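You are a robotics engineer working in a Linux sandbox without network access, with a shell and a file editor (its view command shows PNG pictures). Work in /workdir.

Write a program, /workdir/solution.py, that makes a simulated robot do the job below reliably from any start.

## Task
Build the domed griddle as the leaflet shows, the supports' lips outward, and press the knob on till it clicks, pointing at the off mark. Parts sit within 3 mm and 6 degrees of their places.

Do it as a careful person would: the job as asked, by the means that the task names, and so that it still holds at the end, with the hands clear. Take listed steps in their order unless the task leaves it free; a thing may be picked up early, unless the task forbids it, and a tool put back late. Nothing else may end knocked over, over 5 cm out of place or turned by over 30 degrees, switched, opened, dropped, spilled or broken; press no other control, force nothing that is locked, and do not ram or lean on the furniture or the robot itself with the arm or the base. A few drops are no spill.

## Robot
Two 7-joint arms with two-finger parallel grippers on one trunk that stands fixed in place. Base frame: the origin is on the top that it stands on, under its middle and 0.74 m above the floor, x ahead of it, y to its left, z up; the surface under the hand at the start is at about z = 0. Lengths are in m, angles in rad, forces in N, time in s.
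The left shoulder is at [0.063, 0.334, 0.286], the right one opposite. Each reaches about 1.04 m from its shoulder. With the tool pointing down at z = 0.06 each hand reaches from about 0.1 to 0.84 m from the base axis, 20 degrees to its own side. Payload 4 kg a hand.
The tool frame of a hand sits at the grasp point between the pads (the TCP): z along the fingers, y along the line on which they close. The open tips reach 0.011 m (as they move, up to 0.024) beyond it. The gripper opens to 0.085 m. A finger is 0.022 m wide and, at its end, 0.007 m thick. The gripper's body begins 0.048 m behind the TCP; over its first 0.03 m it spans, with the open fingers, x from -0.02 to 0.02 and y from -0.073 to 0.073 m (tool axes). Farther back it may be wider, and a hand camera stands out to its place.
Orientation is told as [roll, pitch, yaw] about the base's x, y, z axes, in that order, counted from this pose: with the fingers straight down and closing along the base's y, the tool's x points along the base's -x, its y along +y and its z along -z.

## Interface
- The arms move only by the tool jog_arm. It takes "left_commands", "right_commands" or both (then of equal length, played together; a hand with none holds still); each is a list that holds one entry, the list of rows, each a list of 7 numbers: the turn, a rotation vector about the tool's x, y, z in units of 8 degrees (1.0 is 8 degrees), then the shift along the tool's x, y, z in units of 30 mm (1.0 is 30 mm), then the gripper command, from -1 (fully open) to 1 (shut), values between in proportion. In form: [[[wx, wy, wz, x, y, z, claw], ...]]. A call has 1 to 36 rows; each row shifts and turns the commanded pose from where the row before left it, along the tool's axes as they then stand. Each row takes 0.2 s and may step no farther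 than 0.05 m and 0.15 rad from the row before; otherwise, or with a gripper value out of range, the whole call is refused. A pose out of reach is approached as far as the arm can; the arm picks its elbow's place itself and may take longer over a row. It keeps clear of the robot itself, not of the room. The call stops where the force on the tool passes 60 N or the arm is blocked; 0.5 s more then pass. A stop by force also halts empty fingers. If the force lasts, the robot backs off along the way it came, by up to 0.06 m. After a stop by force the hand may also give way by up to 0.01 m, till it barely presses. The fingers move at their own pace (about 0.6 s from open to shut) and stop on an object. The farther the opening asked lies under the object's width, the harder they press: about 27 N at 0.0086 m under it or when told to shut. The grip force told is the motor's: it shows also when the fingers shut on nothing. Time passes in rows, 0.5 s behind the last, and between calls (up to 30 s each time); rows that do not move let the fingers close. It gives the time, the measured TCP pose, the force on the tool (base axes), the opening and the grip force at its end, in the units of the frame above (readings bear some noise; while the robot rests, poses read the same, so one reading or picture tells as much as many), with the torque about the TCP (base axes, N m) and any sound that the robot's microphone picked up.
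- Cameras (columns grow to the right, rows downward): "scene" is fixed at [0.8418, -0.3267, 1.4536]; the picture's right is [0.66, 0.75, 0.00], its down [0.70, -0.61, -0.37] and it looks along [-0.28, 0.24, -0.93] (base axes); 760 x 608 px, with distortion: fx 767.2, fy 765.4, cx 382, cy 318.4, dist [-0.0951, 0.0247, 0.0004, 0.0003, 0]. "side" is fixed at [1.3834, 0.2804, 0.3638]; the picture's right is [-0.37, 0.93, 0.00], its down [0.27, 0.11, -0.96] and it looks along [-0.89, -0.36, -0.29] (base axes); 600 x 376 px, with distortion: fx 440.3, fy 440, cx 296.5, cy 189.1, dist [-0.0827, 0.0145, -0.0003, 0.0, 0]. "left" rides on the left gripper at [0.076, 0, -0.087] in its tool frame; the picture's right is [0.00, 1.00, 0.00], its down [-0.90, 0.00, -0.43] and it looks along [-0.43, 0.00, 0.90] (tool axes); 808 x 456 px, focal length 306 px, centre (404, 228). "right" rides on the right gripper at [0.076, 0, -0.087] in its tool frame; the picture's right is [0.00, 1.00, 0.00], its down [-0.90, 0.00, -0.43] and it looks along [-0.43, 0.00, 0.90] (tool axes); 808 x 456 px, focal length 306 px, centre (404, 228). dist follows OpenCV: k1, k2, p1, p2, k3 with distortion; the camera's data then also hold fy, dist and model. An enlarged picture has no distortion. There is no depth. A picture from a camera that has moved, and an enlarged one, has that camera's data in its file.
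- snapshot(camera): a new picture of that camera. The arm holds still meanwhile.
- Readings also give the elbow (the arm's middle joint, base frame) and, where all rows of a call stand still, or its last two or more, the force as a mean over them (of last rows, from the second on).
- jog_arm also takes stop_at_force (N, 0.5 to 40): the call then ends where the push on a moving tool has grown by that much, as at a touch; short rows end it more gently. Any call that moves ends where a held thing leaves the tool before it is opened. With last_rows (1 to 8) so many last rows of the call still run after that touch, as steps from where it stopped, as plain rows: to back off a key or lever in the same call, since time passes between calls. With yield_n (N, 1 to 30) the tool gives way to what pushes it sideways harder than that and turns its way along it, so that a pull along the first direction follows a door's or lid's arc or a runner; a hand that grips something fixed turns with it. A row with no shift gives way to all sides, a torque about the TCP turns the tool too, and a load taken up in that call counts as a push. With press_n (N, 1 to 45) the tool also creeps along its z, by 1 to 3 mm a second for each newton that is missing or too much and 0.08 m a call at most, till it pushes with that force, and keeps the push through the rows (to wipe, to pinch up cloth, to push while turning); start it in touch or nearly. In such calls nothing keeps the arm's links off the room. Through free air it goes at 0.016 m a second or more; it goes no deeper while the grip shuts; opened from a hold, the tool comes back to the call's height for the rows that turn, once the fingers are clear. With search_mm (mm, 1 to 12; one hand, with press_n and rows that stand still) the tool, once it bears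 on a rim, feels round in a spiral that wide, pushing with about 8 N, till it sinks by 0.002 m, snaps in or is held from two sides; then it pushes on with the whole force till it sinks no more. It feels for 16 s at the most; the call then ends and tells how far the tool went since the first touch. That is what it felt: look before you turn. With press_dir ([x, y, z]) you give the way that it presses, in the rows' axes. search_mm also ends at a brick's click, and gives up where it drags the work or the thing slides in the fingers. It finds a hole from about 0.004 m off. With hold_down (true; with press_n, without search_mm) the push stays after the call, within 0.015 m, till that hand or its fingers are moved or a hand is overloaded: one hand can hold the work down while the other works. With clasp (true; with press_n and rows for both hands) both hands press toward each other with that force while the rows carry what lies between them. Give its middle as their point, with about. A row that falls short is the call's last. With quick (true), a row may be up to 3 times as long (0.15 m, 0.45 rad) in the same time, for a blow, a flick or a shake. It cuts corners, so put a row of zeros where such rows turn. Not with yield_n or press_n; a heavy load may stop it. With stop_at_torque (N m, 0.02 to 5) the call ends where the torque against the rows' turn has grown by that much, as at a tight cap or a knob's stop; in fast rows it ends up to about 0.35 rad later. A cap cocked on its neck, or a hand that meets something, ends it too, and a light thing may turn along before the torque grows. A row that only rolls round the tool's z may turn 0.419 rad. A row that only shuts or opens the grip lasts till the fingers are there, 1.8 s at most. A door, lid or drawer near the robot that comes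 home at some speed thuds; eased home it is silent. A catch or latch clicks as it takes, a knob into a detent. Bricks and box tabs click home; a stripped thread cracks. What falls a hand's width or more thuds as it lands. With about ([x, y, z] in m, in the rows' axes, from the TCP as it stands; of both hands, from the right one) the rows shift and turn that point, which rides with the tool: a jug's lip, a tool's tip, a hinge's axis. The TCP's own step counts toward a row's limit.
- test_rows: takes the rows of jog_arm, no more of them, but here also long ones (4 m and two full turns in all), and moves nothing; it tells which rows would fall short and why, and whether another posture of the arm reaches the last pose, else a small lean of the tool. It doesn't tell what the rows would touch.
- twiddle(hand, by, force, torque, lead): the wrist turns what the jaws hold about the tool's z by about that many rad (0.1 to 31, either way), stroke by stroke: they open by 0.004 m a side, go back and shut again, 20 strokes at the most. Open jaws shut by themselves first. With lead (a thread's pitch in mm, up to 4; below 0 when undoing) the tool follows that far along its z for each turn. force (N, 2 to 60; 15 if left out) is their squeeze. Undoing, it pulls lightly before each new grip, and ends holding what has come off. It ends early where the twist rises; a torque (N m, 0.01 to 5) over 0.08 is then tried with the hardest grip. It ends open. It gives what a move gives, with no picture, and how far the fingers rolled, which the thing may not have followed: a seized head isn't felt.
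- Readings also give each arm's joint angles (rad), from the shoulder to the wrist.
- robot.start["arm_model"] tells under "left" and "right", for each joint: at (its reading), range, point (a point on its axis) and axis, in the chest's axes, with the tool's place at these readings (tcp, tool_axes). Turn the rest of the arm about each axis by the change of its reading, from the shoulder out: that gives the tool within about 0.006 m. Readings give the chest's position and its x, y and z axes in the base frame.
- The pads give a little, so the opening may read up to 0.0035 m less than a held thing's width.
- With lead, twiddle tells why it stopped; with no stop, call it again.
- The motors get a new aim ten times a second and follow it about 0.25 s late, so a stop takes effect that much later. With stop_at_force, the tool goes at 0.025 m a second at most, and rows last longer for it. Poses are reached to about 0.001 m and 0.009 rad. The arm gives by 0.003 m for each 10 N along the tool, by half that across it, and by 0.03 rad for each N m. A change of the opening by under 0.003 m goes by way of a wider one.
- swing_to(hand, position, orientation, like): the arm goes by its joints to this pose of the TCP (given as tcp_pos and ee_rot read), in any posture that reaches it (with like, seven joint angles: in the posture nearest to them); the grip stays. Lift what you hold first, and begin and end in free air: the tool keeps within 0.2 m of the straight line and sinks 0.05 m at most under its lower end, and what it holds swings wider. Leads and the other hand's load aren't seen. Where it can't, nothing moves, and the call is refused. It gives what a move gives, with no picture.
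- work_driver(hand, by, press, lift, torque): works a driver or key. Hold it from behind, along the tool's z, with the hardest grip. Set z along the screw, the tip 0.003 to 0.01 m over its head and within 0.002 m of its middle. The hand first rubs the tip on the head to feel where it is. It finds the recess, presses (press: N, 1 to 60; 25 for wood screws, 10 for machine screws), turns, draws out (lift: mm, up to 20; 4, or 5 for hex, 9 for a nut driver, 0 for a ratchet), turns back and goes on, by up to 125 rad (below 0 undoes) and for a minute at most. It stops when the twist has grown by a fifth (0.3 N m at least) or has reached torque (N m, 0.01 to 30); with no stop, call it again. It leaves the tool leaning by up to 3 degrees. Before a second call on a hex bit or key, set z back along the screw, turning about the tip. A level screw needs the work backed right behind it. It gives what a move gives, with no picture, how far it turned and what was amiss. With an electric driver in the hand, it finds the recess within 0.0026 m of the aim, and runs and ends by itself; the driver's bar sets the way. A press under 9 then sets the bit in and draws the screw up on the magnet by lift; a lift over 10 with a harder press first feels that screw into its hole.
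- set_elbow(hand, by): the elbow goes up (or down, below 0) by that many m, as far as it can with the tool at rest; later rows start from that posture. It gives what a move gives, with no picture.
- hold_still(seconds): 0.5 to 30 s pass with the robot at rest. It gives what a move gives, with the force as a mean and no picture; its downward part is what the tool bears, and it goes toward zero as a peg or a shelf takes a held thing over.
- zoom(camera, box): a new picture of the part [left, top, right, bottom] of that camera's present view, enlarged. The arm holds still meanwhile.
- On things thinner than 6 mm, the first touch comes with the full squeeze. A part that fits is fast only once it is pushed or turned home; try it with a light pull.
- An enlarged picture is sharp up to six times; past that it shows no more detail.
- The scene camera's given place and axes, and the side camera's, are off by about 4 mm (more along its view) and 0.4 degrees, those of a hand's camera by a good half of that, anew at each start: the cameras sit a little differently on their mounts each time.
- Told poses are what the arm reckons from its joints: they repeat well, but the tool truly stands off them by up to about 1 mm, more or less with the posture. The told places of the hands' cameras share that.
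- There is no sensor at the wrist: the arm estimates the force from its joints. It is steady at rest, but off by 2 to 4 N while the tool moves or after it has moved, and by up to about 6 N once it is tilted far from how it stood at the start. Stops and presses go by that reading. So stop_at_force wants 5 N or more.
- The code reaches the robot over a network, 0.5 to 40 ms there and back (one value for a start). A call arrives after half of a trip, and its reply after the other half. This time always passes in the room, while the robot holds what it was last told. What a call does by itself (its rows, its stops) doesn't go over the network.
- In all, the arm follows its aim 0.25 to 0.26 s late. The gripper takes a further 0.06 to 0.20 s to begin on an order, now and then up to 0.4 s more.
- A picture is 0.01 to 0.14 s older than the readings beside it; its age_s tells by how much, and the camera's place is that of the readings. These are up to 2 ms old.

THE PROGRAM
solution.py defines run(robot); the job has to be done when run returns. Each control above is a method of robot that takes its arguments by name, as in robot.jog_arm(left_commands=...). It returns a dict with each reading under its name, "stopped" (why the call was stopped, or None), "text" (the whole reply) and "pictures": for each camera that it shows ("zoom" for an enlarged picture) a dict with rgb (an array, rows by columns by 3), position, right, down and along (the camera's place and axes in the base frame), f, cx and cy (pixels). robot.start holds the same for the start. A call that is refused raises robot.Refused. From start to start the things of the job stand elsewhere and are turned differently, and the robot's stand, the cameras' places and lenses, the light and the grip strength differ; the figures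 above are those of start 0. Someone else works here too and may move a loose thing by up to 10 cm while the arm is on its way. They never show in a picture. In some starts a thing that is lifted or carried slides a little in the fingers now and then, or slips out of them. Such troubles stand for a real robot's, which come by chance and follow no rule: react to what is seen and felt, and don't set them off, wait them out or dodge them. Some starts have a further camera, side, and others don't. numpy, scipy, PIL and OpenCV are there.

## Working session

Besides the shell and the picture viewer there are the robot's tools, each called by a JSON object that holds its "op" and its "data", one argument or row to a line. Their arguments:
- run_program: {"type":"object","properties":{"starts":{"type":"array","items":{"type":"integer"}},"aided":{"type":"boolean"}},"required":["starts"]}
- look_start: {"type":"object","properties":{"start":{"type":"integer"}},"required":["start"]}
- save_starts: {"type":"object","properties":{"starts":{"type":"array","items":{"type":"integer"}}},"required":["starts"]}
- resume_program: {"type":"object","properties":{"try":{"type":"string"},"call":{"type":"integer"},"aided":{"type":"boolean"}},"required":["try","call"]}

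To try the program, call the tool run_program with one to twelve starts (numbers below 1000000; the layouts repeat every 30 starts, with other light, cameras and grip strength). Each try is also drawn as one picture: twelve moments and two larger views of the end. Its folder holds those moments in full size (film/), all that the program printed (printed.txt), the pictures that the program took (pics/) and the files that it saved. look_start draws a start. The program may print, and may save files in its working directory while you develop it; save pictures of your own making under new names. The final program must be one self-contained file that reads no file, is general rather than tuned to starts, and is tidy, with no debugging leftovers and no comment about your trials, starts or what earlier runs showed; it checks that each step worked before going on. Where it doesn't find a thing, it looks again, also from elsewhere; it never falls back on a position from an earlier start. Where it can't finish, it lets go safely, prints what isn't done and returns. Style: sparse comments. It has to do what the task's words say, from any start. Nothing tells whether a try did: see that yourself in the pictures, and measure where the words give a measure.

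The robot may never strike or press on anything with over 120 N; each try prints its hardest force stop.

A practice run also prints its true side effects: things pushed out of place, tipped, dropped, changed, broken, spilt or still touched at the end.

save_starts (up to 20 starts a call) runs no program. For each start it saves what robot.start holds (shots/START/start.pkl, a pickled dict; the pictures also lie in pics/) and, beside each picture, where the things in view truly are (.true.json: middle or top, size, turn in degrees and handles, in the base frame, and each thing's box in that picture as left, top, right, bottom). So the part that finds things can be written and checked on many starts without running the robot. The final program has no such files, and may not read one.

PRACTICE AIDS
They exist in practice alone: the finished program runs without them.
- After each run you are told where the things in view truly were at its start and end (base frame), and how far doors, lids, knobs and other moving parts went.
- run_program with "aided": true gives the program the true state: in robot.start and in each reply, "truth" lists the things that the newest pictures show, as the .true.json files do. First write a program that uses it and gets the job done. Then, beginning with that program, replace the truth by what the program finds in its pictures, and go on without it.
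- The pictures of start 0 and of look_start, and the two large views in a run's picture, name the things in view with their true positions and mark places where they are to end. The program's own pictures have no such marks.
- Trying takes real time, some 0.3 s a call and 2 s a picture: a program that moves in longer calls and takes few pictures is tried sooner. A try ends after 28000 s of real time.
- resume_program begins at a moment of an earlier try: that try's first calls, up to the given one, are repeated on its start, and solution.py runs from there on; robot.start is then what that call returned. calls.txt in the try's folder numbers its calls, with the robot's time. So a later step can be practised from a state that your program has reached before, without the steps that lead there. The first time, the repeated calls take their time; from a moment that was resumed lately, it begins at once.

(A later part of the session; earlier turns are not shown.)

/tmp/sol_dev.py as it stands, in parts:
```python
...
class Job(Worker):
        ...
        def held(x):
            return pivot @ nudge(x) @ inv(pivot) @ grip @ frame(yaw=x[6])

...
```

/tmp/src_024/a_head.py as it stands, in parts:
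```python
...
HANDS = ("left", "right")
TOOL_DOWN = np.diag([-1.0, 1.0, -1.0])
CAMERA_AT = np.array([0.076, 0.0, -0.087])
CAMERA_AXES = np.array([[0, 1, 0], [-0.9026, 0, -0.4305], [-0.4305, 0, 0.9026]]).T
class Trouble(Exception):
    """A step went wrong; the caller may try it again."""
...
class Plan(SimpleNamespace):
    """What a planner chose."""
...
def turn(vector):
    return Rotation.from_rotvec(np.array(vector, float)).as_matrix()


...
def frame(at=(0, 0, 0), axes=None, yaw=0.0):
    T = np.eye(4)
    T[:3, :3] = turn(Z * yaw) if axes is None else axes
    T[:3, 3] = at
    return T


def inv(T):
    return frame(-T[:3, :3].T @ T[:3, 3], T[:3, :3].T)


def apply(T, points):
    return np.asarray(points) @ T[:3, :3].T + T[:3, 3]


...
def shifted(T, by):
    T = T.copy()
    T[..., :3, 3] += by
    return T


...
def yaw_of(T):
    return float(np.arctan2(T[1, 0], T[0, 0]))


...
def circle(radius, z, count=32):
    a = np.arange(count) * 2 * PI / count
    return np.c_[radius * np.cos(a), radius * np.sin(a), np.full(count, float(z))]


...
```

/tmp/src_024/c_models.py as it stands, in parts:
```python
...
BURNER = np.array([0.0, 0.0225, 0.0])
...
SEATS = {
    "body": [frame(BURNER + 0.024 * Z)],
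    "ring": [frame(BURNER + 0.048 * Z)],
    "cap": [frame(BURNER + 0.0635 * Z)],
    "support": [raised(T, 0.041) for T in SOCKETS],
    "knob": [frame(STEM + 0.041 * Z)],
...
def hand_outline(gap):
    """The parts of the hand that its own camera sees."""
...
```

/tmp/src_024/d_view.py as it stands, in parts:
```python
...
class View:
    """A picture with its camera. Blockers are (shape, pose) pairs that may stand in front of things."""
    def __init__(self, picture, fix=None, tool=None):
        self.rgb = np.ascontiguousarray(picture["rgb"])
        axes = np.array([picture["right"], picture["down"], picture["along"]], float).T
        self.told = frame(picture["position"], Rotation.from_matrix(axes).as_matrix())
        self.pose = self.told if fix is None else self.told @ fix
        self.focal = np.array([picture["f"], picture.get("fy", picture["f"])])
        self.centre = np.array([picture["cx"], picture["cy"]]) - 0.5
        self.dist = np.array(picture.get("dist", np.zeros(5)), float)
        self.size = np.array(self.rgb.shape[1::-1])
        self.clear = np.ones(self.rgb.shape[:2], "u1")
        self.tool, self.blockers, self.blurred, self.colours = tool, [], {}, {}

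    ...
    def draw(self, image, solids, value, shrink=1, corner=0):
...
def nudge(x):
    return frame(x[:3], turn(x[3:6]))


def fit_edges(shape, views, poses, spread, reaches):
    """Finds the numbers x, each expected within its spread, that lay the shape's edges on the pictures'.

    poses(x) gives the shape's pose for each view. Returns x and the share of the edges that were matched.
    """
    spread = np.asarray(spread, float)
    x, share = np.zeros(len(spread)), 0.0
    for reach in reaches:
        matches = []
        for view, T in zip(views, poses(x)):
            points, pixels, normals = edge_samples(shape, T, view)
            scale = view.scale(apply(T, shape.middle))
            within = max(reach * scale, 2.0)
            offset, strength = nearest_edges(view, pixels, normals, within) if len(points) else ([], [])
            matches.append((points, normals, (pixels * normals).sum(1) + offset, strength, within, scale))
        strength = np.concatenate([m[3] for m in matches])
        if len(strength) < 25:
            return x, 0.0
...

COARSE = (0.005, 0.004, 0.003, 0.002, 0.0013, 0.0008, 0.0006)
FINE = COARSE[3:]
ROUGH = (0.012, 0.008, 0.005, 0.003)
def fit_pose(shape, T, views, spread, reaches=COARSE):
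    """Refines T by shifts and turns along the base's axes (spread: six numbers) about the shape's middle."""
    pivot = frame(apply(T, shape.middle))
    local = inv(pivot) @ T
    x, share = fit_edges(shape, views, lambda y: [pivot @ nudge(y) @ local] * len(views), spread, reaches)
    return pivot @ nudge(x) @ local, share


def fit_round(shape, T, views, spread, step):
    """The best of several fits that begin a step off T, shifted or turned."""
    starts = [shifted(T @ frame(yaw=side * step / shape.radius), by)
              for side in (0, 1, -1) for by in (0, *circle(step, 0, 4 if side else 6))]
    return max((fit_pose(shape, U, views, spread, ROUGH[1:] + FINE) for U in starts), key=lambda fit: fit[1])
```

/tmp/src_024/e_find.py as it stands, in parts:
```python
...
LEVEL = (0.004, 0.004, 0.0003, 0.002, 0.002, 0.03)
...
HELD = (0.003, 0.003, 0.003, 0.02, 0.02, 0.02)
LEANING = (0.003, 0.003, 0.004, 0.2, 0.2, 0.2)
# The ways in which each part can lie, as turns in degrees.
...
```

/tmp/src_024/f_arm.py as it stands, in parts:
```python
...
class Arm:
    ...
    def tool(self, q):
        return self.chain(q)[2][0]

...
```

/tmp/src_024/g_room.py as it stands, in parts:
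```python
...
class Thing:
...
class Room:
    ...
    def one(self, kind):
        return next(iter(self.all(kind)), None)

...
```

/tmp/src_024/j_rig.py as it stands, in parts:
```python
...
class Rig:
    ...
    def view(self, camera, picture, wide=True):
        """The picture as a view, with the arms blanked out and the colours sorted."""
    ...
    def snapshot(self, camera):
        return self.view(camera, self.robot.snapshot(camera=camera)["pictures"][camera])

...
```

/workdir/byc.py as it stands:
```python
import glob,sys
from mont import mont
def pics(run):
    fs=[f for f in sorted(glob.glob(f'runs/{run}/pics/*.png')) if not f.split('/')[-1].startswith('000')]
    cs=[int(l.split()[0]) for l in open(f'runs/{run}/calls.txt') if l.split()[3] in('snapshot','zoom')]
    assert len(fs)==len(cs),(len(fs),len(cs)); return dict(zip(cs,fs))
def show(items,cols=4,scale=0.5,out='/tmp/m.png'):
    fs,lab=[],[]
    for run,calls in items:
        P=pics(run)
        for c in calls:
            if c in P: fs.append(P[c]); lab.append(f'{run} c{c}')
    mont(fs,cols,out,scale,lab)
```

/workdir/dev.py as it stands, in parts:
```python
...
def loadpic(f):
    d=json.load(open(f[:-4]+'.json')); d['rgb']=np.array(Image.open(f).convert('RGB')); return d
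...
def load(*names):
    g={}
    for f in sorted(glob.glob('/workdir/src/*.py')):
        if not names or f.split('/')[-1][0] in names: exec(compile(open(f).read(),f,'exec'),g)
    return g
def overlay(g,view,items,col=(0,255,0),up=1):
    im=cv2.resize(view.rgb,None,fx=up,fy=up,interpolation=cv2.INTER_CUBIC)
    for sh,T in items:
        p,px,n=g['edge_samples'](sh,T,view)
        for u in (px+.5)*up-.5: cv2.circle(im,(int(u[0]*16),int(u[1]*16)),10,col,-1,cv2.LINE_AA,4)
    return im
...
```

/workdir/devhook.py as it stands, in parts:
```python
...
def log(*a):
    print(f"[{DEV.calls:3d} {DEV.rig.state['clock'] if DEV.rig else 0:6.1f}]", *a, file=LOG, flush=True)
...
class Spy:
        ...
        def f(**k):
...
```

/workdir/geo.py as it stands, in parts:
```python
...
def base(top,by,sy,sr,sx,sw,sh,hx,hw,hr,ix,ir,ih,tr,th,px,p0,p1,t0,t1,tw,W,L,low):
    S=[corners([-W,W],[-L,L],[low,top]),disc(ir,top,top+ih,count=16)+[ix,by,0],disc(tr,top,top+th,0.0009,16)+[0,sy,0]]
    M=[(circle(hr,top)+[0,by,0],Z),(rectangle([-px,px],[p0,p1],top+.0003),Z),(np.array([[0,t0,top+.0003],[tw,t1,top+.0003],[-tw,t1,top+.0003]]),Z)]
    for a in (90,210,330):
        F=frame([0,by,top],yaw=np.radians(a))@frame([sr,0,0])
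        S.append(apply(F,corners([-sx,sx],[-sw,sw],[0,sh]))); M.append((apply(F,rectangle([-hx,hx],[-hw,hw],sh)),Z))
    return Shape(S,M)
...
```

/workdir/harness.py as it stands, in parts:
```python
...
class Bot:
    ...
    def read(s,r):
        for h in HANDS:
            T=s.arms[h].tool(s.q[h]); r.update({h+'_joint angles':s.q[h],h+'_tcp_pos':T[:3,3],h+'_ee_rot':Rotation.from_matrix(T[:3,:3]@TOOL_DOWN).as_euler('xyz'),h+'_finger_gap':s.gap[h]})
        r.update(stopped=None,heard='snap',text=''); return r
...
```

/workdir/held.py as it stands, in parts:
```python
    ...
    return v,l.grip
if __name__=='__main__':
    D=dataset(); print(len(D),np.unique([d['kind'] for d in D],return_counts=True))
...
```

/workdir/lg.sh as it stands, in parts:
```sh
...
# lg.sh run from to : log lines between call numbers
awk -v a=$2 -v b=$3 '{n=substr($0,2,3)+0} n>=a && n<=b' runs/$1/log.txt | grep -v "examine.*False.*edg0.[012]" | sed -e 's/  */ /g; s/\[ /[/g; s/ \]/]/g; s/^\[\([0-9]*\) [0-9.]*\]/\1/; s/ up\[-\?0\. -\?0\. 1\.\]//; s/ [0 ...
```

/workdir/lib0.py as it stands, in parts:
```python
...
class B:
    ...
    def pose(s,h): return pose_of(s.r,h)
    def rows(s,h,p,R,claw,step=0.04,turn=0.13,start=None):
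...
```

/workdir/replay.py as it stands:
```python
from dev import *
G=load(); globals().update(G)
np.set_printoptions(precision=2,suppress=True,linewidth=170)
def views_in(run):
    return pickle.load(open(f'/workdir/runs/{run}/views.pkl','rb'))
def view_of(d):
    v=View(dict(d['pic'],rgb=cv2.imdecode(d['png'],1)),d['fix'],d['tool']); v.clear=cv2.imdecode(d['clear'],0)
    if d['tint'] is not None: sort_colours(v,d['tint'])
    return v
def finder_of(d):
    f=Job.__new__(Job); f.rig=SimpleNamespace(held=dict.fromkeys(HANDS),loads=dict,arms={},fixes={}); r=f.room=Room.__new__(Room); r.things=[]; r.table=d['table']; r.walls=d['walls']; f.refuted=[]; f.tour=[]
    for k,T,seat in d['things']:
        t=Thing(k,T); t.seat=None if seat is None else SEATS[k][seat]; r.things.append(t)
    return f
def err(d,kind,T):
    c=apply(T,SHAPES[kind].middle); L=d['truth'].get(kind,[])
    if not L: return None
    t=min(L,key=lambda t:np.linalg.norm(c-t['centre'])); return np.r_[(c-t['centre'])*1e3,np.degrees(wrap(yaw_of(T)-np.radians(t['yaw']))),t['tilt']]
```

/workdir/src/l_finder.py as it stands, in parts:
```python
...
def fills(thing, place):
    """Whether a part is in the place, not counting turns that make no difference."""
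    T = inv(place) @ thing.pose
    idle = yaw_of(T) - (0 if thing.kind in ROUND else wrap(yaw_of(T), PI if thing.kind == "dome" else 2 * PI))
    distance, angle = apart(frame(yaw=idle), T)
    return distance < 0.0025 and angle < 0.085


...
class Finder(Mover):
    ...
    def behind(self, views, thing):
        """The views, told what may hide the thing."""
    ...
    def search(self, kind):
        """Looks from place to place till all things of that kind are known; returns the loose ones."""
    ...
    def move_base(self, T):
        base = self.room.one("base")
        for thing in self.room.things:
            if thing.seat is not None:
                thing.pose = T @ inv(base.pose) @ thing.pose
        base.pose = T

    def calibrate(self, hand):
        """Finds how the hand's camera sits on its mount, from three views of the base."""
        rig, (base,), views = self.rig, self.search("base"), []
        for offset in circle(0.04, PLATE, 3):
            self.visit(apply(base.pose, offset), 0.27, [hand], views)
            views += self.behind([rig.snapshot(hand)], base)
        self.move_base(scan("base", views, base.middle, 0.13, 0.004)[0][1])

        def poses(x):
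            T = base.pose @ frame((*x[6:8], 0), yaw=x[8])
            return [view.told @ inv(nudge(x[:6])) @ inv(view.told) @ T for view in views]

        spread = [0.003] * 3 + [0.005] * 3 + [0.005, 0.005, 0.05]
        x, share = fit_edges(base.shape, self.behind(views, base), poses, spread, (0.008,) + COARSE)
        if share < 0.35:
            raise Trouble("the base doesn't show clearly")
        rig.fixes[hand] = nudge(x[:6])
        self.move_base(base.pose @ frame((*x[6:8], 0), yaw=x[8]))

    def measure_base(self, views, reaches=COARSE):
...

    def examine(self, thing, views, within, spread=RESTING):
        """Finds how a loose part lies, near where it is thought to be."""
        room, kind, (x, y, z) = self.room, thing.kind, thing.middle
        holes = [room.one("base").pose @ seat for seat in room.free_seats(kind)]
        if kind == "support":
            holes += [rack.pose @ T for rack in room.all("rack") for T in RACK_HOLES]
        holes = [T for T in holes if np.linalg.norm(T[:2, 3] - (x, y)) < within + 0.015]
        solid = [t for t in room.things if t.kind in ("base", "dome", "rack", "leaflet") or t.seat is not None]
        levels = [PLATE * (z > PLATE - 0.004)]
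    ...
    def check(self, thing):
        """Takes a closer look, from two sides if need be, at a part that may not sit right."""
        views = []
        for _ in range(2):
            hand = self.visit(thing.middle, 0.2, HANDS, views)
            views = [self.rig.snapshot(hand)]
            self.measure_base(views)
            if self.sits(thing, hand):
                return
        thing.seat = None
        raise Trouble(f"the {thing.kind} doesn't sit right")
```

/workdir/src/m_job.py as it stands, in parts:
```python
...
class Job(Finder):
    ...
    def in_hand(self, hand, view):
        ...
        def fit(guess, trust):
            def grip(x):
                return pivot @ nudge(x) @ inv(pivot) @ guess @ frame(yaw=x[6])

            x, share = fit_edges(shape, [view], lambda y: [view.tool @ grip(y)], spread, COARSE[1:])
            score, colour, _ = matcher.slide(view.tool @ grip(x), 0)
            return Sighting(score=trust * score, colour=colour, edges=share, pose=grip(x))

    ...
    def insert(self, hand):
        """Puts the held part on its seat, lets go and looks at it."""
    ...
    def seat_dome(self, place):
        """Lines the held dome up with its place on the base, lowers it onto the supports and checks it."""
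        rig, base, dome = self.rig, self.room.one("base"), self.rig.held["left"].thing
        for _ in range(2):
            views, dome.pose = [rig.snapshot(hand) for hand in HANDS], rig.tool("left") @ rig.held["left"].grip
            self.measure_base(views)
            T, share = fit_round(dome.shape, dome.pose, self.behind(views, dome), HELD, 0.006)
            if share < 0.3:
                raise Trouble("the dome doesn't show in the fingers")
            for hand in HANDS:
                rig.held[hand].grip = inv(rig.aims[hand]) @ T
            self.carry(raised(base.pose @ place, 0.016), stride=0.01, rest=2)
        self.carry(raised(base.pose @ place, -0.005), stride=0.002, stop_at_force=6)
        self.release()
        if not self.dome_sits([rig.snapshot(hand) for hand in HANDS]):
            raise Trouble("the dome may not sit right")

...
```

```bash
cd /workdir && export OMP_NUM_THREADS=1 OPENBLAS_NUM_THREADS=1 && cat > /tmp/dj.py <<'E'
import sys; sys.path.insert(0,'/workdir')
from replay import *
import byc, inspect
from multiprocessing import Pool
src=open('/workdir/src/d_view.py').read()
fe=src[src.index('def fit_edges'):src.index('COARSE =')].replace('def fit_edges(shape,','def fit_many(shapes,').replace('for view, T in zip(views, poses(x)):','for shape, view, T in zip(shapes, views, poses(x)):')
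exec(fe,G); fit_many=G['fit_many']
cases=pickle.load(open('/tmp/domecases.pkl','rb'))
def extra():
    ref=[c for n,c in cases if n=='029_start123'][0]; P=byc.pics('027_start123'); out=[]
    for k,calls in enumerate([(338,339),(342,343),(350,351)]):
        pair=[]
        for d,c in zip(ref[k],calls):
            p=loadpic(P[c]); d=dict(d); d['png']=cv2.imencode('.png',p.pop('rgb'))[1]; d['pic']=dict(d['pic'],**{a:p[a] for a in ('position','right','down','along')})
            v=View(dict(d['pic'],rgb=cv2.imdecode(d['png'],1))); d['tool']=v.told@inv(frame(CAMERA_AT,CAMERA_AXES)); d['truth']=dict(d['truth'])
            if k==2: d['truth']['dome']=[dict(centre=[0.414,0.121,0.11],yaw=86,tilt=0)]
            pair.append(d)
        out.append(pair)
    return out
def setup(pair):
    d=pair[0]; f=finder_of(d); V=[view_of(p) for p in pair]; base=f.room.one('base')
    if d['held']:
        dome=Thing('dome',d['tool']@d['held']['left'][1]); f.rig.loads=lambda: {'left':Plan(thing=dome,grip=d['held']['left'][1])}; f.rig.tool=lambda h: d['tool']
    else: dome=f.room.one('dome')
    return f,V,base,dome
def current(f,V,base,dome,spread=HELD):
    f.measure_base(V); return base.pose,fit_round(dome.shape,dome.pose,f.behind(V,dome),spread,0.006)[0]
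def joint(f,V,base,dome,cam=(0.001,0.004),tilt=0.02,reaches=FINE):
    B,D=current(f,V,base,dome,(0.003,)*3+(tilt,tilt,0.02)); W=[copy.copy(v) for v in f.behind(V,base)]+[copy.copy(v) for v in f.behind(V,dome)]
    def both(x): return B@frame((*x[:2],0),yaw=x[2]), shifted(frame(D[:3,3])@frame(0*X,turn(x[6:9]))@frame(0*X,D[:3,:3]),x[3:6])
    def poses(x): return [v.pose@nudge(c)@inv(v.pose)@T for T in both(x) for v,c in zip(V,x[9:].reshape(2,6))]
    x,s=fit_many([base.shape]*2+[dome.shape]*2,W,poses,[0.004,0.004,0.03,0.003,0.003,0.003,tilt,tilt,0.02]+([cam[0]]*3+[cam[1]]*3)*2,reaches)
    return both(x)
VAR={'cur':current,'tight':lambda *a: current(*a,(0.003,)*3+(0.002,0.002,0.02)),'joint':joint,'jt':lambda *a: joint(*a,tilt=0.002),'jt2':lambda *a: joint(*a,cam=(0.0005,0.002),tilt=0.002)}
def job(a):
    name,k,pair=a; R={}
    for vn,fn in VAR.items():
        B,D=fn(*setup(pair)); t=pair[1]
        e=err(t,'dome',D); b=err(t,'base',B); R[vn]=np.r_[e[:2]-b[:2],e[2],np.degrees(D[:2,2]),e[4]]
    return name,k,R
if __name__=='__main__':
    jobs=[(n,k,p) for n,c in cases+[('BAD',extra())] for k,p in enumerate(c)]
    out=Pool(2).map(job,jobs); pickle.dump(out,open('/tmp/dj.pkl','wb'))
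    for k in range(3):
        for vn in VAR:
            A=np.array([R[vn] for n,j,R in out if j==k and n!='BAD']); d=np.linalg.norm(A[:,:2],axis=1); tl=np.linalg.norm(A[:,3:5],axis=1)
            print(k,vn.ljust(6),f'xy rms {np.sqrt((d**2).mean()):.2f} max {d.max():.2f} z {A[:,2].mean():.2f}+-{A[:,2].std():.2f} tilt rms {np.sqrt((tl**2).mean()):.2f} max {tl.max():.2f}', 'BAD',[R[vn] for n,j,R in out if j==k and n=='BAD'][0])
E
time python3 /tmp/dj.py
```

```text
multiprocessing.pool.RemoteTraceback: 
"""
Traceback (most recent call last):
  File "/tmp/dj.py", line 38, in job
    B,D=fn(*setup(pair)); t=pair[1]
        ~~^^^^^^^^^^^^^^
  File "/tmp/dj.py", line 27, in current
    f.measure_base(V); return base.pose,fit_round(dome.shape,dome.pose,f.behind(V,dome),spread,0.006)[0]
    ~~~~~~~~~~~~~~^^^
  File "/workdir/src/l_finder.py", line 168, in measure_base
    T = scan("base", [views[0], self.rig.snapshot("scene")], base.middle, 0.13, 0.004)[0][1]
                                ^^^^^^^^^^^^^^^^^
AttributeError: 'types.SimpleNamespace' object has no attribute 'snapshot'
"""

The above exception was the direct cause of the following exception:

Traceback (most recent call last):
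  File "/tmp/dj.py", line 43, in <module>
    out=Pool(2).map(job,jobs); pickle.dump(out,open('/tmp/dj.pkl','wb'))
AttributeError: 'types.SimpleNamespace' object has no attribute 'snapshot'

real	7m43.780s
user	14m30.289s
sys	0m8.125s
```

```bash
cd /workdir && export OMP_NUM_THREADS=1 OPENBLAS_NUM_THREADS=1 && python3 - <<'E'
s=open('/tmp/dj.py').read()
a=s.index('def current'); b=s.index('def joint')
s=s[:a]+'''def current(f,V,base,dome,spread=HELD):
    base.pose,f.bs=fit_pose(base.shape,base.pose,f.behind(V,base),LEVEL); D,f.ds=fit_pose(dome.shape,dome.pose,f.behind(V,dome),spread,ROUGH[1:]+FINE); return base.pose,D
'''+s[b:]
s=s.replace("B,D=fn(*setup(pair)); t=pair[1]","f,V,base,dome=S; base.pose=B0; B,D=fn(*S); t=pair[1]").replace("name,k,pair=a; R={}","name,k,pair=a; R={}; S=setup(pair); B0=S[2].pose").replace("np.degrees(D[:2,2]),e[4]]","np.degrees(D[:2,2]),e[4],f.bs,f.ds]")
s=s.replace("if j==k and n!='BAD']);","if j==k and n!='BAD' and R['cur'][6]>0.35]);")
s+="    print([(n,j,R['cur']) for n,j,R in out if R['cur'][6]<0.35])\n"
open('/tmp/dj.py','w').write(s)
E
time python3 /tmp/dj.py 2>&1 | tail -22
```

```text
0 cur    xy rms 0.94 max 2.79 z 0.67+-0.66 tilt rms 0.65 max 1.58 BAD [ 16.21 260.42  -1.24   0.39  -0.28   0.     0.28   0.29]
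0 tight  xy rms 1.05 max 2.85 z 0.70+-0.98 tilt rms 0.37 max 0.87 BAD [ 16.29 260.26  -1.12   0.35  -0.43   0.     0.28   0.3 ]
0 joint  xy rms 0.82 max 2.64 z 0.64+-0.50 tilt rms 0.74 max 1.60 BAD [ 15.84 259.74  -0.9    0.41  -0.2    0.     0.28   0.29]
0 jt     xy rms 1.00 max 2.72 z 0.75+-0.76 tilt rms 0.37 max 0.87 BAD [ 15.77 259.46  -0.72   0.35  -0.43   0.     0.28   0.3 ]
0 jt2    xy rms 1.03 max 2.86 z 0.82+-0.83 tilt rms 0.37 max 0.87 BAD [ 15.9  259.44  -0.73   0.35  -0.43   0.     0.28   0.3 ]
1 cur    xy rms 0.93 max 2.02 z 0.64+-0.53 tilt rms 0.31 max 0.56 BAD [ 21.47 260.15   3.46  -0.86  -0.23   0.     0.36   0.25]
1 tight  xy rms 0.96 max 2.15 z 0.56+-0.63 tilt rms 0.33 max 0.57 BAD [ 21.43 259.96   3.62  -0.89  -0.4    0.     0.36   0.25]
1 joint  xy rms 0.81 max 1.53 z 0.61+-0.44 tilt rms 0.39 max 0.74 BAD [ 21.5  260.88   3.91  -0.82  -0.1    0.     0.36   0.25]
1 jt     xy rms 0.91 max 1.79 z 0.59+-0.53 tilt rms 0.33 max 0.57 BAD [ 21.5  260.54   4.11  -0.89  -0.4    0.     0.36   0.25]
1 jt2    xy rms 0.95 max 2.46 z 0.62+-0.57 tilt rms 0.33 max 0.57 BAD [ 21.6  260.53   4.1   -0.89  -0.4    0.     0.36   0.25]
2 cur    xy rms 0.94 max 2.13 z 0.07+-0.54 tilt rms 0.36 max 0.63 BAD [ 1.07 -0.64  0.11  0.9   0.5   0.    0.55  0.61]
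2 tight  xy rms 1.02 max 2.10 z 0.13+-0.55 tilt rms 0.39 max 0.76 BAD [ 1.01 -0.79  0.6   0.5  -0.01  0.    0.55  0.56]
2 joint  xy rms 0.94 max 2.28 z 0.04+-0.40 tilt rms 0.26 max 0.57 BAD [ 0.52 -0.63  0.62  0.26  0.09  0.    0.55  0.61]
2 jt     xy rms 0.99 max 2.66 z 0.07+-0.38 tilt rms 0.38 max 0.76 BAD [ 0.59 -0.63  0.59  0.49 -0.01  0.    0.55  0.56]
2 jt2    xy rms 1.03 max 2.55 z 0.07+-0.41 tilt rms 0.38 max 0.76 BAD [ 0.53 -0.7   0.48  0.49 -0.01  0.    0.55  0.56]
[('BAD', 0, array([ 16.21, 260.42,  -1.24,   0.39,  -0.28,   0.  ,   0.28,   0.29]))]
real	1m42.264s
user	3m17.599s
sys	0m1.886s
```

```bash
cd /workdir && export OMP_NUM_THREADS=1 OPENBLAS_NUM_THREADS=1 && python3 - <<'E'
s=open('/tmp/dj.py').read()
s=s.replace("            pair.append(d)","            if k<2: d['held']={'left':('dome',inv(d['tool'])@frame((0.4125,0.1185,(0.115,0.0977)[k]),yaw=np.radians(86)))}\n            d['clear']=cv2.imencode('.png',v.draw(v.clear,[apply(d['tool'],s) for s in hand_outline((0.068,0.068,0.0845)[k])],0))[1]\n            pair.append(d)")
open('/tmp/dj.py','w').write(s)
E
cat > /tmp/bad.py <<'E'
import sys; sys.path.insert(0,'/tmp')
from dj import *
ims=[]
for k,pair in enumerate(extra()):
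    print(k,[ (np.round(d['tool'][:3,3]*1e3,1), np.degrees(Rotation.from_matrix(d['tool'][:3,:3]@TOOL_DOWN).as_euler('xyz'))) for d in pair])
    for vn,fn in VAR.items():
        S=setup(pair); B,D=fn(*S); print('  ',vn,B[:3,3]*1e3,np.degrees(yaw_of(B)).round(1),'dome',D[:3,3]*1e3,np.degrees(D[:2,2]),'rel',(inv(B@SEATS['dome'][0])@D)[:3,3]*1e3,round(S[0].bs,2),round(S[0].ds,2))
    S=setup(pair); f,V,base,dome=S; f.measure_base(V); f.behind(V,dome)
    starts=[shifted(dome.pose@frame(yaw=side*0.006/dome.shape.radius),by) for side in (0,1,-1) for by in (0,*circle(0.006,0,4 if side else 6))]
    F=sorted([fit_pose(dome.shape,U,V,HELD,ROUGH[1:]+FINE) for U in starts],key=lambda f:-f[1])
    for D,s in F[:15:3]: print('     round',D[:3,3]*1e3,np.degrees(D[:2,2]),round(s,3))
    if k==1: ims=[overlay(G,v,[(dome.shape,F[0][0])],up=2)[300:850,400:1250] for v in V]
cv2.imwrite('/tmp/m.png',np.hstack(ims)[...,::-1])
E
python3 /tmp/bad.py
```

```text
0 [(array([421.6, 248.2, 140.2]), array([ -0.37,   0.41, -93.29])), (array([405.3, -14.2, 142.3]), array([  0.01,  30.13, -93.47]))]
   cur [390.6  121.37  -0.02] -93.9 dome [412.46 117.17 114.08] [0.78 0.46] rel [ 2.74 -0.64 32.44] 0.51 0.72
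   tight [390.6  121.37  -0.02] -93.9 dome [412.62 117.42 113.05] [0.   0.01] rel [ 2.48 -0.49 31.41] 0.51 0.55
   joint [389.97 120.72  -0.02] -93.9 dome [412.57 117.76 114.84] [0.8  0.61] rel [ 1.43  0.02 33.2 ] 0.51 0.72
   jt [389.97 120.71  -0.02] -93.9 dome [412.86 117.73 114.17] [0.   0.01] rel [ 1.43  0.31 32.54] 0.51 0.55
   jt2 [390.59 120.6   -0.02] -93.9 dome [412.76 117.65 113.97] [0.   0.01] rel [ 1.46 -0.41 32.33] 0.51 0.55
     round [412.47 117.12 114.05] [0.82 0.47] 0.722
     round [411.81 117.18 114.01] [-0.05  0.5 ] 0.611
     round [412.9  120.69 115.33] [ 0.14 -0.08] 0.409
     round [405.37 117.8  114.13] [0.06 0.52] 0.361
     round [408.86 118.13 114.16] [-0.02  0.02] 0.329
1 [(array([422.8, 250.7, 125.5]), array([  0.22,   0.56, -93.63])), (array([405.1, -11.9, 125.6]), array([  0.66,  30.28, -93.33]))]
   cur [388.55 121.82   0.24] -93.9 dome [413.19 119.61  98.27] [0.4  0.11] rel [ 0.49  2.   16.39] 0.57 0.71
   tight [388.55 121.82   0.24] -93.9 dome [413.27 119.61  97.94] [0.   0.01] rel [ 0.49  2.09 16.05] 0.57 0.68
   joint [388.8  120.82   0.24] -93.9 dome [413.38 120.41  98.29] [ 0.34 -0.17] rel [-1.3   1.82 16.4 ] 0.57 0.71
   jt [389.08 120.91   0.24] -93.9 dome [413.5  120.36  98.35] [ 0.01 -0.  ] rel [-1.16  1.67 16.46] 0.57 0.68
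   jt2 [388.77 120.85   0.24] -93.9 dome [413.35 120.21  98.47] [0.01 0.  ] rel [-1.06  1.84 16.58] 0.57 0.68
     round [413.19 119.61  98.27] [0.4  0.11] 0.713
     round [413.31 119.56  97.92] [0.69 0.37] 0.668
     round [413.18 114.94  98.49] [-0.06  0.05] 0.391
     round [409.24 119.88  97.61] [-0.06 -0.03] 0.348
     round [409.19 119.94  97.74] [ 0.02 -0.01] 0.307
2 [(array([422.1, 251.2, 178.9]), array([  0.95,   1.2 , -93.66])), (array([403.8, -21.2, 176.4]), array([  1.37,  31.01, -92.79]))]
   cur [388.65 120.61   0.4 ] -93.8 dome [413.43 120.73  83.01] [0.79 0.55] rel [-1.77  2.    0.97] 0.55 0.61
   tight [388.65 120.61   0.4 ] -93.8 dome [413.52 120.83  83.29] [ 0.5  -0.01] rel [-1.88  2.08  1.26] 0.55 0.56
   joint [389.32 120.75   0.39] -93.9 dome [413.82 121.09  83.32] [0.22 0.1 ] rel [-2.    1.7   1.29] 0.55 0.61
   jt [389.33 120.77   0.39] -93.9 dome [413.78 121.14  83.24] [ 0.49 -0.01] rel [-2.03  1.65  1.21] 0.55 0.56
   jt2 [389.45 120.87   0.39] -93.9 dome [413.84 121.17  83.15] [ 0.49 -0.01] rel [-1.95  1.61  1.12] 0.55 0.56
     round [413.56 120.74  83.15] [0.82 0.61] 0.632
     round [413.64 120.89  83.28] [0.8  0.59] 0.622
     round [412.08 120.78  82.19] [0.19 0.43] 0.489
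     round [409.2  117.65  84.48] [0.33 0.17] 0.25
     round [405.07 117.15  83.65] [0.51 0.03] 0.22
```

View /tmp/m.png

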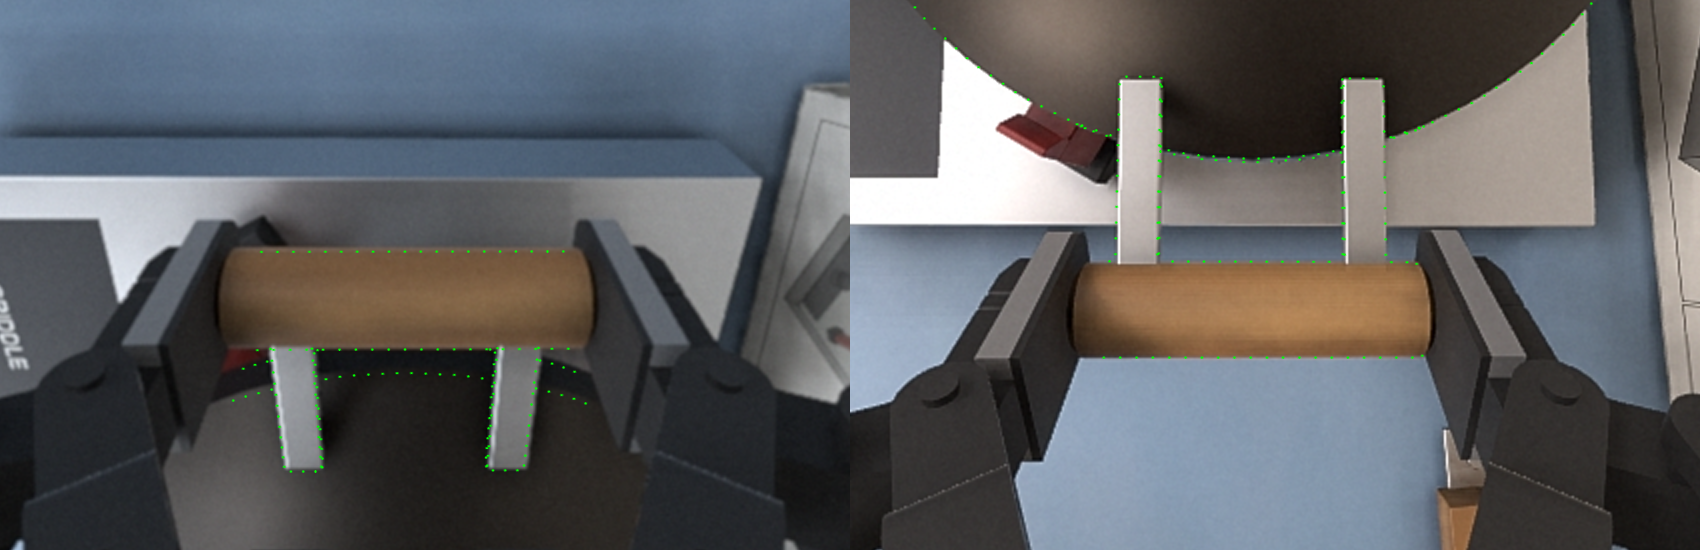

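```bash
cd /workdir && export OMP_NUM_THREADS=1 OPENBLAS_NUM_THREADS=1 && cat > /tmp/ex.py <<'E'
import sys,re; sys.path.insert(0,'/tmp')
from dj import *
out=pickle.load(open('/tmp/dj.pkl','rb')); rows=[]
for n,c in cases:
    t=c[2][1]['truth']; b=t['base'][0]; B=finder_of(c[2][0]).room.one('base').pose
    fin=np.array(t['dome'][0]['centre'][:2])*1e3-np.array(b['centre'][:2])*1e3-(B[:3,:3]@BURNER)[:2]*1e3
    R=[R for m,j,R in out if m==n and j==1][0]
    L=[l for l in open(f'runs/{n}/log.txt') if '. jog_a' in l and ' l[' in l and ' r[' in l]; k=max(i for i,l in enumerate(L) if 'stop_=6' in l)
    P=[np.array([np.array(re.search(r' %s\[([^\]]*)\]'%h,l).group(1).split(),float) for h in 'lr']) for l in L[k-1:k+2]]
    rows.append(np.r_[fin,fin+R['cur'][:2],(P[1]-P[0]).mean(0)[:2],(P[2]-P[1])[:,:2].ravel()])
A=np.array(rows); nr=lambda a: np.linalg.norm(a,axis=1)
for name,a in (('final',A[:,:2]),('execution',A[:,2:4]),('drift on lowering',A[:,4:6]),('spring L',A[:,6:8]),('spring R',A[:,8:10])): print(name, f'rms {np.sqrt((nr(a)**2).mean()):.2f}', np.sort(nr(a))[-6:])
print(np.linalg.lstsq(np.c_[A[:,4:6].ravel(),A[:,6:8].ravel(),A[:,8:10].ravel()],A[:,2:4].ravel(),rcond=None)[0])
E
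python3 /tmp/ex.py
```

```text
final rms 1.14 [1.65 1.68 1.69 1.7  1.9  1.93]
execution rms 0.95 [1.27 1.28 1.34 1.45 1.72 1.87]
drift on lowering rms 0.43 [0.6  0.72 0.72 0.76 0.81 0.84]
spring L rms 0.73 [1.   1.03 1.17 1.25 1.33 1.6 ]
spring R rms 0.84 [1.25 1.3  1.3  1.39 1.44 1.53]
[ 0.42 -0.14  0.07]
```

```bash
cd /workdir && export OMP_NUM_THREADS=1 OPENBLAS_NUM_THREADS=1 && cat > /tmp/ex2.py <<'E'
import sys,re; sys.path.insert(0,'/tmp')
from dj import *
rows=[]
vec=lambda l,p: np.array(re.search(p+r'\[([^\]]*)\]',l).group(1).split(),float)
for n,c in cases:
    A=list(open(f'runs/{n}/log.txt')); k=max(i for i,l in enumerate(A) if 'stop_=6' in l and ' l[' in l and ' r[' in l)
    d=[l for l in A[:k] if 'dome fit' in l][-1]; b=[l for l in A[:k] if 'measure_base' in l][-1]
    J=[l for l in A[:k+1] if '. jog_a' in l][-3:]; P=[(vec(l,' l')+vec(l,' r'))[:2]/2 for l in J]
    yaw=np.radians(float(re.search(r' yaw(-?[\d.]+)',b).group(1)))
    want=vec(b,'measure_base ')[:2]+22.5*np.array([-np.sin(yaw),np.cos(yaw)])-vec(d,'dome fit ')[:2]
    pic=np.mean([p['tool'][:2,3] for p in c[1]],0)*1e3
    rows.append(np.r_[want,pic-P[0],P[1]-pic,P[2]-pic])
A=np.array(rows); nr=lambda a: np.sqrt((a**2).sum(1).mean()).round(2)
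print('want',nr(A[:,:2]),'creep',nr(A[:,2:4]),'miss after carry',nr(A[:,4:6]-A[:,:2]),'miss after lowering',nr(A[:,6:8]-A[:,:2]))
for j in (4,6): print('gain',(A[:,:2]*A[:,j:j+2]).sum()/(A[:,:2]**2).sum())
print(A[np.argsort(-np.linalg.norm(A[:,6:8]-A[:,:2],axis=1))[:6]].round(1))
E
python3 /tmp/ex2.py
```

```text
want 0.81 creep 0.0 miss after carry 0.51 miss after lowering 0.5
gain 0.9982924945296079
gain 0.9605743429011941
[[ 0.3  0.   0.   0.   0.3 -0.7  0.1 -1.1]
 [ 0.4 -0.6  0.   0.   1.4 -0.7  1.2 -1. ]
 [-0.2 -0.3  0.   0.   0.2 -0.3  0.5 -0. ]
 [ 0.2 -0.4  0.   0.   0.2 -1.   0.3 -1.1]
 [ 0.1  0.5  0.  -0.  -0.1  0.6  0.7  0.4]
 [ 0.  -1.3  0.  -0.  -0.6 -1.9 -0.5 -1.6]]
```

```bash
cd /workdir && cp -r src /tmp/src_027 && cat ed.py && export OMP_NUM_THREADS=1 OPENBLAS_NUM_THREADS=1 && python3 - <<'E'
def sub(f,a,b):
    s=open(f).read(); assert s.count(a)==1,(f,a,s.count(a)); open(f,'w').write(s.replace(a,b))
D,L,M='src/d_view.py','src/l_finder.py','src/m_job.py'
sub(D,'''def fit_edges(shape, views, poses, spread, reaches):
    """Finds the numbers x, each expected within its spread, that lay the shape's edges on the pictures'.

    poses(x) gives the shape's pose for each view. Returns x and the share of the edges that were matched.
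''','''def fit_edges(shapes, views, poses, spread, reaches):
    """Finds the numbers x, each expected within its spread, that lay each shape's edges on those of its view.

    poses(x) gives the shapes' poses. Returns x and the share of the edges that were matched.
''')
sub(D,"for view, T in zip(views, poses(x)):","for shape, view, T in zip(shapes, views, poses(x)):")
sub(D,'''    local = inv(pivot) @ T
    x, share = fit_edges(shape, views, lambda y: [pivot @ nudge(y) @ local] * len(views), spread, reaches)''','''    local, count = inv(pivot) @ T, len(views)
    x, share = fit_edges([shape] * count, views, lambda y: [pivot @ nudge(y) @ local] * count, spread, reaches)''')
sub(L,"x, share = fit_edges(base.shape, self.behind(views, base), poses, spread, (0.008,) + COARSE)","x, share = fit_edges([base.shape] * 3, self.behind(views, base), poses, spread, (0.008,) + COARSE)")
sub(M,"fit_edges(shape, [view], lambda","fit_edges([shape], [view], lambda")
sub(L,'''    def examine(self''','''    def measure_over_base(self, dome, views):
        """Measures the dome against the base, with each camera free to be a little off; tells whether it shows."""
        base = self.room.one("base")
        self.measure_base(views)
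        dome.pose, share = fit_round(dome.shape, dome.pose, self.behind(views, dome), HELD, 0.006)

        def both(x):
            return base.pose @ frame((*x[:2], 0), yaw=x[2]), dome.pose @ nudge(x[3:9])

        def poses(x):
            errors = [view.pose @ nudge(y) @ inv(view.pose) for view, y in zip(views, x[9:].reshape(-1, 6))]
            return [error @ T for T in both(x) for error in errors]

        shapes, sights = zip(*[(t.shape, copy.copy(view)) for t in (base, dome) for view in self.behind(views, t)])
        spread = (0.004, 0.004, 0.03, *HELD, *CAMERA_PLAY * len(views))
        T, dome.pose = both(fit_edges(shapes, sights, poses, spread, FINE)[0])
        self.move_base(T)
        return share > 0.3

    def examine(self''')
sub('src/e_find.py',"LEANING = (","CAMERA_PLAY = (0.001, 0.001, 0.001, 0.004, 0.004, 0.004)\nLEANING = (")
sub(M,'''            views, dome.pose = [rig.snapshot(hand) for hand in HANDS], rig.tool("left") @ rig.held["left"].grip
            self.measure_base(views)
            T, share = fit_round(dome.shape, dome.pose, self.behind(views, dome), HELD, 0.006)
            if share < 0.3:
                raise Trouble("the dome doesn't show in the fingers")
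            for hand in HANDS:
                rig.held[hand].grip = inv(rig.aims[hand]) @ T
''','''            dome.pose = rig.tool("left") @ rig.held["left"].grip
            if not self.measure_over_base(dome, [rig.snapshot(hand) for hand in HANDS]):
                raise Trouble("the dome doesn't show in the fingers")
            # The hands keep the dome level better than the cameras can tell a slight tilt.
            if dome.pose[2, 2] > np.cos(0.035):
                dome.pose = frame(dome.middle - dome.shape.middle, yaw=yaw_of(dome.pose))
            for hand in HANDS:
                rig.held[hand].grip = inv(rig.aims[hand]) @ dome.pose
''')
sub(M,'''        self.measure_base(views)
        dome.pose, share = fit_round(dome.shape, dome.pose, self.behind(views, dome), HELD, 0.006)
        if share > 0.3 and fills(dome, base.pose @ SEATS["dome"][0]):
            dome.seat = SEATS["dome"][0]
        return dome.seat is not None
''','''        if self.measure_over_base(dome, views) and fills(dome, base.pose @ SEATS["dome"][0]):
            dome.seat = SEATS["dome"][0]
        return dome.seat is not None
''')
E
./build.sh; grep -n "class Thing" -A22 src/g_room.py; cat > /tmp/dj2.py <<'E'
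import sys; sys.path.insert(0,'/tmp')
from dj import *
PLAYS=[(0.001,0.004),(0.002,0.004),(0.002,0.008),(0.001,0.002)]
_fr=G['fit_round']
def job(a):
    name,k,pair=a; R={}; f,V,base,dome=setup(pair); B0,D0=base.pose,dome.pose; memo=[]
    def fr(*a):
        if not memo: memo.append(_fr(*a))
        return memo[0]
    G['fit_round']=fr
    for p in PLAYS:
        G['CAMERA_PLAY']=(p[0],)*3+(p[1],)*3; f.move_base(B0); dome.pose=D0; ok=f.measure_over_base(dome,V); t=pair[1]
        e=err(t,'dome',dome.pose); b=err(t,'base',base.pose); R[p]=np.r_[e[:2]-b[:2],e[2],np.degrees(dome.pose[:2,2]),(inv(base.pose@SEATS['dome'][0])@dome.pose)[:3,3]*1e3,ok]
    return name,k,R
jobs=[(n,k,p) for n,c in cases+[('BAD',extra())] for k,p in enumerate(c) if k]
out=Pool(2).map(job,jobs); pickle.dump(out,open('/tmp/dj2.pkl','wb'))
for k in (1,2):
    for p in PLAYS:
        A=np.array([R[p] for n,j,R in out if j==k and n!='BAD']); d=np.linalg.norm(A[:,:2],axis=1); tl=np.linalg.norm(A[:,3:5],axis=1)
        print(k,p,f'xy rms {np.sqrt((d**2).mean()):.2f} max {d.max():.2f} z {A[:,2].mean():.2f}+-{A[:,2].std():.2f} tilt max {tl.max():.2f} ok {A[:,-1].min()}', 'BAD',[R[p][5:8] for n,j,R in out if j==k and n=='BAD'][0], *( (np.sort(np.linalg.norm(A[:,5:7],axis=1))[-5:],np.sort(np.linalg.norm(A[:,5:8],axis=1))[-5:]) if k==2 else ()))
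E
sed -i 's/^fe=src.*/fe=""/; s/^exec(fe,G).*//' /tmp/dj.py; time python3 /tmp/dj2.py 2>&1 | tail
```

```text
def sub(f,a,b):
    s=open(f).read(); assert s.count(a)==1,(f,a,s.count(a)); open(f,'w').write(s.replace(a,b))
def cut(f,a,b,new):
    s=open(f).read(); i=s.index(a); j=s.index(b,i); open(f,'w').write(s[:i]+new+s[j:])
A,B,C,D,E_,F_,G_,H,I,J,K,L,M=['src/'+n+'.py' for n in 'a_head b_shapes c_models d_view e_find f_arm g_room h_grips i_dome j_rig k_worker l_finder m_job'.split()]
8:class Thing:
9-    def __init__(self, kind, pose):
10-        self.kind, self.pose, self.shape = kind, pose, SHAPES[kind]
11-        self.seat, self.trail = None, []
12-        self.rough, self.studied = kind in PAINT, False
13-
14-    @property
15-    def middle(self):
16-        return apply(self.pose, self.shape.middle)
17-
18-    @property
19-    def top(self):
20-        return apply(self.pose, self.shape.vertices)[:, 2].max()
21-
22-    @property
23-    def berth(self):
24-        return BERTHS.get(self.kind, 0.003 if self.seat is None else 0.0015)
25-
26-    def distance(self, points):
27-        return self.shape.distance(apply(inv(self.pose), points))
28-
29-
30-def spacing(one, other):
1 (0.001, 0.004) xy rms 0.81 max 1.53 z 0.60+-0.45 tilt max 0.81 ok 1.0 BAD [-1.29  1.82 16.4 ]
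1 (0.002, 0.004) xy rms 0.82 max 1.42 z 0.50+-0.48 tilt max 1.09 ok 1.0 BAD [-1.41  1.61 16.29]
1 (0.002, 0.008) xy rms 0.83 max 1.52 z 0.49+-0.51 tilt max 1.10 ok 1.0 BAD [-1.44  1.65 16.26]
1 (0.001, 0.002) xy rms 0.81 max 1.50 z 0.62+-0.43 tilt max 1.09 ok 1.0 BAD [-1.34  1.82 16.43]
2 (0.001, 0.004) xy rms 0.92 max 2.25 z 0.03+-0.40 tilt max 0.65 ok 1.0 BAD [-1.99  1.71  1.28] [1.22 1.72 2.16 2.56 2.65] [1.83 2.01 2.48 2.64 2.8 ]
2 (0.002, 0.004) xy rms 0.94 max 2.34 z 0.02+-0.42 tilt max 0.63 ok 1.0 BAD [-2.03  1.74  1.31] [1.37 1.69 2.34 2.62 2.75] [1.85 2.01 2.58 2.68 2.85]
2 (0.002, 0.008) xy rms 0.95 max 2.41 z -0.01+-0.43 tilt max 0.65 ok 1.0 BAD [-2.06  1.88  1.28] [1.45 1.72 2.19 2.59 2.82] [1.79 2.07 2.45 2.65 2.91]
2 (0.001, 0.002) xy rms 0.92 max 2.28 z 0.03+-0.40 tilt max 0.63 ok 1.0 BAD [-1.98  1.69  1.29] [1.44 1.72 2.19 2.43 2.64] [1.9  1.93 2.5  2.6  2.71]
real	1m43.513s
user	3m11.991s
sys	0m1.196s
```

```bash
cd /workdir && export OMP_NUM_THREADS=1 OPENBLAS_NUM_THREADS=1 && grep "in_hand\|sits\|lower \|calibrate\|measure_base" runs/029_start119/log.txt | head -17 | sed -e 's/  */ /g; s/\[ /[/g; s/ \]/]/g; s/^\[\([0-9]*\) [0-9.]*\]/\1/; s/ up\[[^]]*\]//; s/ [0-9.]*s$//' | cut -c1-130; cat > /tmp/st.py <<'E'
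import sys; sys.path.insert(0,'/workdir')
from replay import *
import os
E=dict(body=[],ring=[],cap=[])
for r in sorted(glob.glob('/workdir/runs/02[2369]_*')):
    if not os.path.exists(r+'/views.pkl'): continue
    d=views_in(r.split('/')[-1])[-1]; t=d['truth']; B=finder_of(d).room.one('base').pose
    if len(t['support'])<3: continue
    c=np.array(t['base'][0]['centre'][:2])+(B[:3,:3]@BURNER)[:2]
    S=[s['centre'][:2] for s in t['support'] if abs(s['centre'][2]-0.067)<0.001 and abs(np.linalg.norm(s['centre'][:2]-c)-0.0975)<0.003]
    for k in E:
        if k in t:
            p=np.array(t[k][0]['centre'][:2])-(B[:2,0]*0.0069 if k=='body' else 0)
            if np.linalg.norm(p-c)<0.01: E[k].append(np.linalg.norm(p-c)*1e3)
for k,v in E.items(): print(k,len(v),f'rms {np.sqrt(np.mean(np.square(v))):.2f}',np.sort(v)[-6:])
E
python3 /tmp/st.py
```

```text
6 calibrate left [-0.5 -0.1 2.3] [-0.0916 0.1891 0.0797] share0.81 [407.2 -9.8 0.] yaw-177.9 ERR[0.2 -0.8 2.5] dyaw0.1 tilt0
14 calibrate right [2.7 -0. 1.1] [-0.3124 0.122 -0.0611] share0.82 [407.7 -9.4 0.] yaw-177.6 ERR[0.7 -0.4 2.5] dyaw0.4 tilt0
26 measure_base [407.4 -9.3 0.1] yaw-177.7 ERR[0.4 -0.3 2.6] dyaw0.3 tilt0 share0.87
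29 in_hand body change 1.3mm 1.1deg ERR[-0.6 0. 0.6] dyaw0.8 tilt0
29 measure_base [407.4 -9.3 0.1] yaw-177.6 ERR[0.3 -0.2 2.6] dyaw0.4 tilt0 share0.88
31 lower True [-0. -0.3 1.]
34 sits body True off [-0.5 0.2 0.3] yaw-0.2 col0.59 edg0.77 ERR[-0.3 -0.3 0.4] dyaw0.2 tilt0
46 measure_base [407.3 -9.4 -0.1] yaw-177.6 ERR[0.3 -0.3 2.4] dyaw0.4 tilt0 share0.86
49 in_hand ring change 0.3mm 1.4deg ERR[-0.5 0.3 0.5] dyaw-148.6 tilt1
49 measure_base [407.3 -9.3 0.] yaw-177.7 ERR[0.3 -0.3 2.5] dyaw0.3 tilt0 share0.85
51 lower True [0.5 0.6 0.5]
54 sits ring True off [-0.8 -0.3 0.2] yaw-179.5 col0.72 edg0.85 ERR[-0.3 0.7 0.2] dyaw-73.2 tilt0
69 measure_base [407.2 -9.5 -0.1] yaw-178.0 ERR[0.2 -0.5 2.4] dyaw0.0 tilt0 share0.86
72 in_hand cap change 3.0mm 1.1deg ERR[-1.4 1.8 2.9] dyaw-29.7 tilt1
72 measure_base [407.3 -9.9 0.1] yaw-177.9 ERR[0.3 -0.8 2.6] dyaw0.1 tilt0 share0.87
76 lower True [-0. 0.1 3.]
79 sits cap True off [-0. 1.2 0.1] yaw-179.7 col0.84 edg0.71 ERR[-0.8 -0.4 0.2] dyaw-103.6 tilt0
body 33 rms 0.86 [1.11 1.14 1.18 1.25 1.63 1.79]
ring 33 rms 0.96 [1.2  1.41 1.52 1.73 1.89 1.9 ]
cap 33 rms 1.26 [1.88 1.89 1.9  2.03 2.07 2.16]
```

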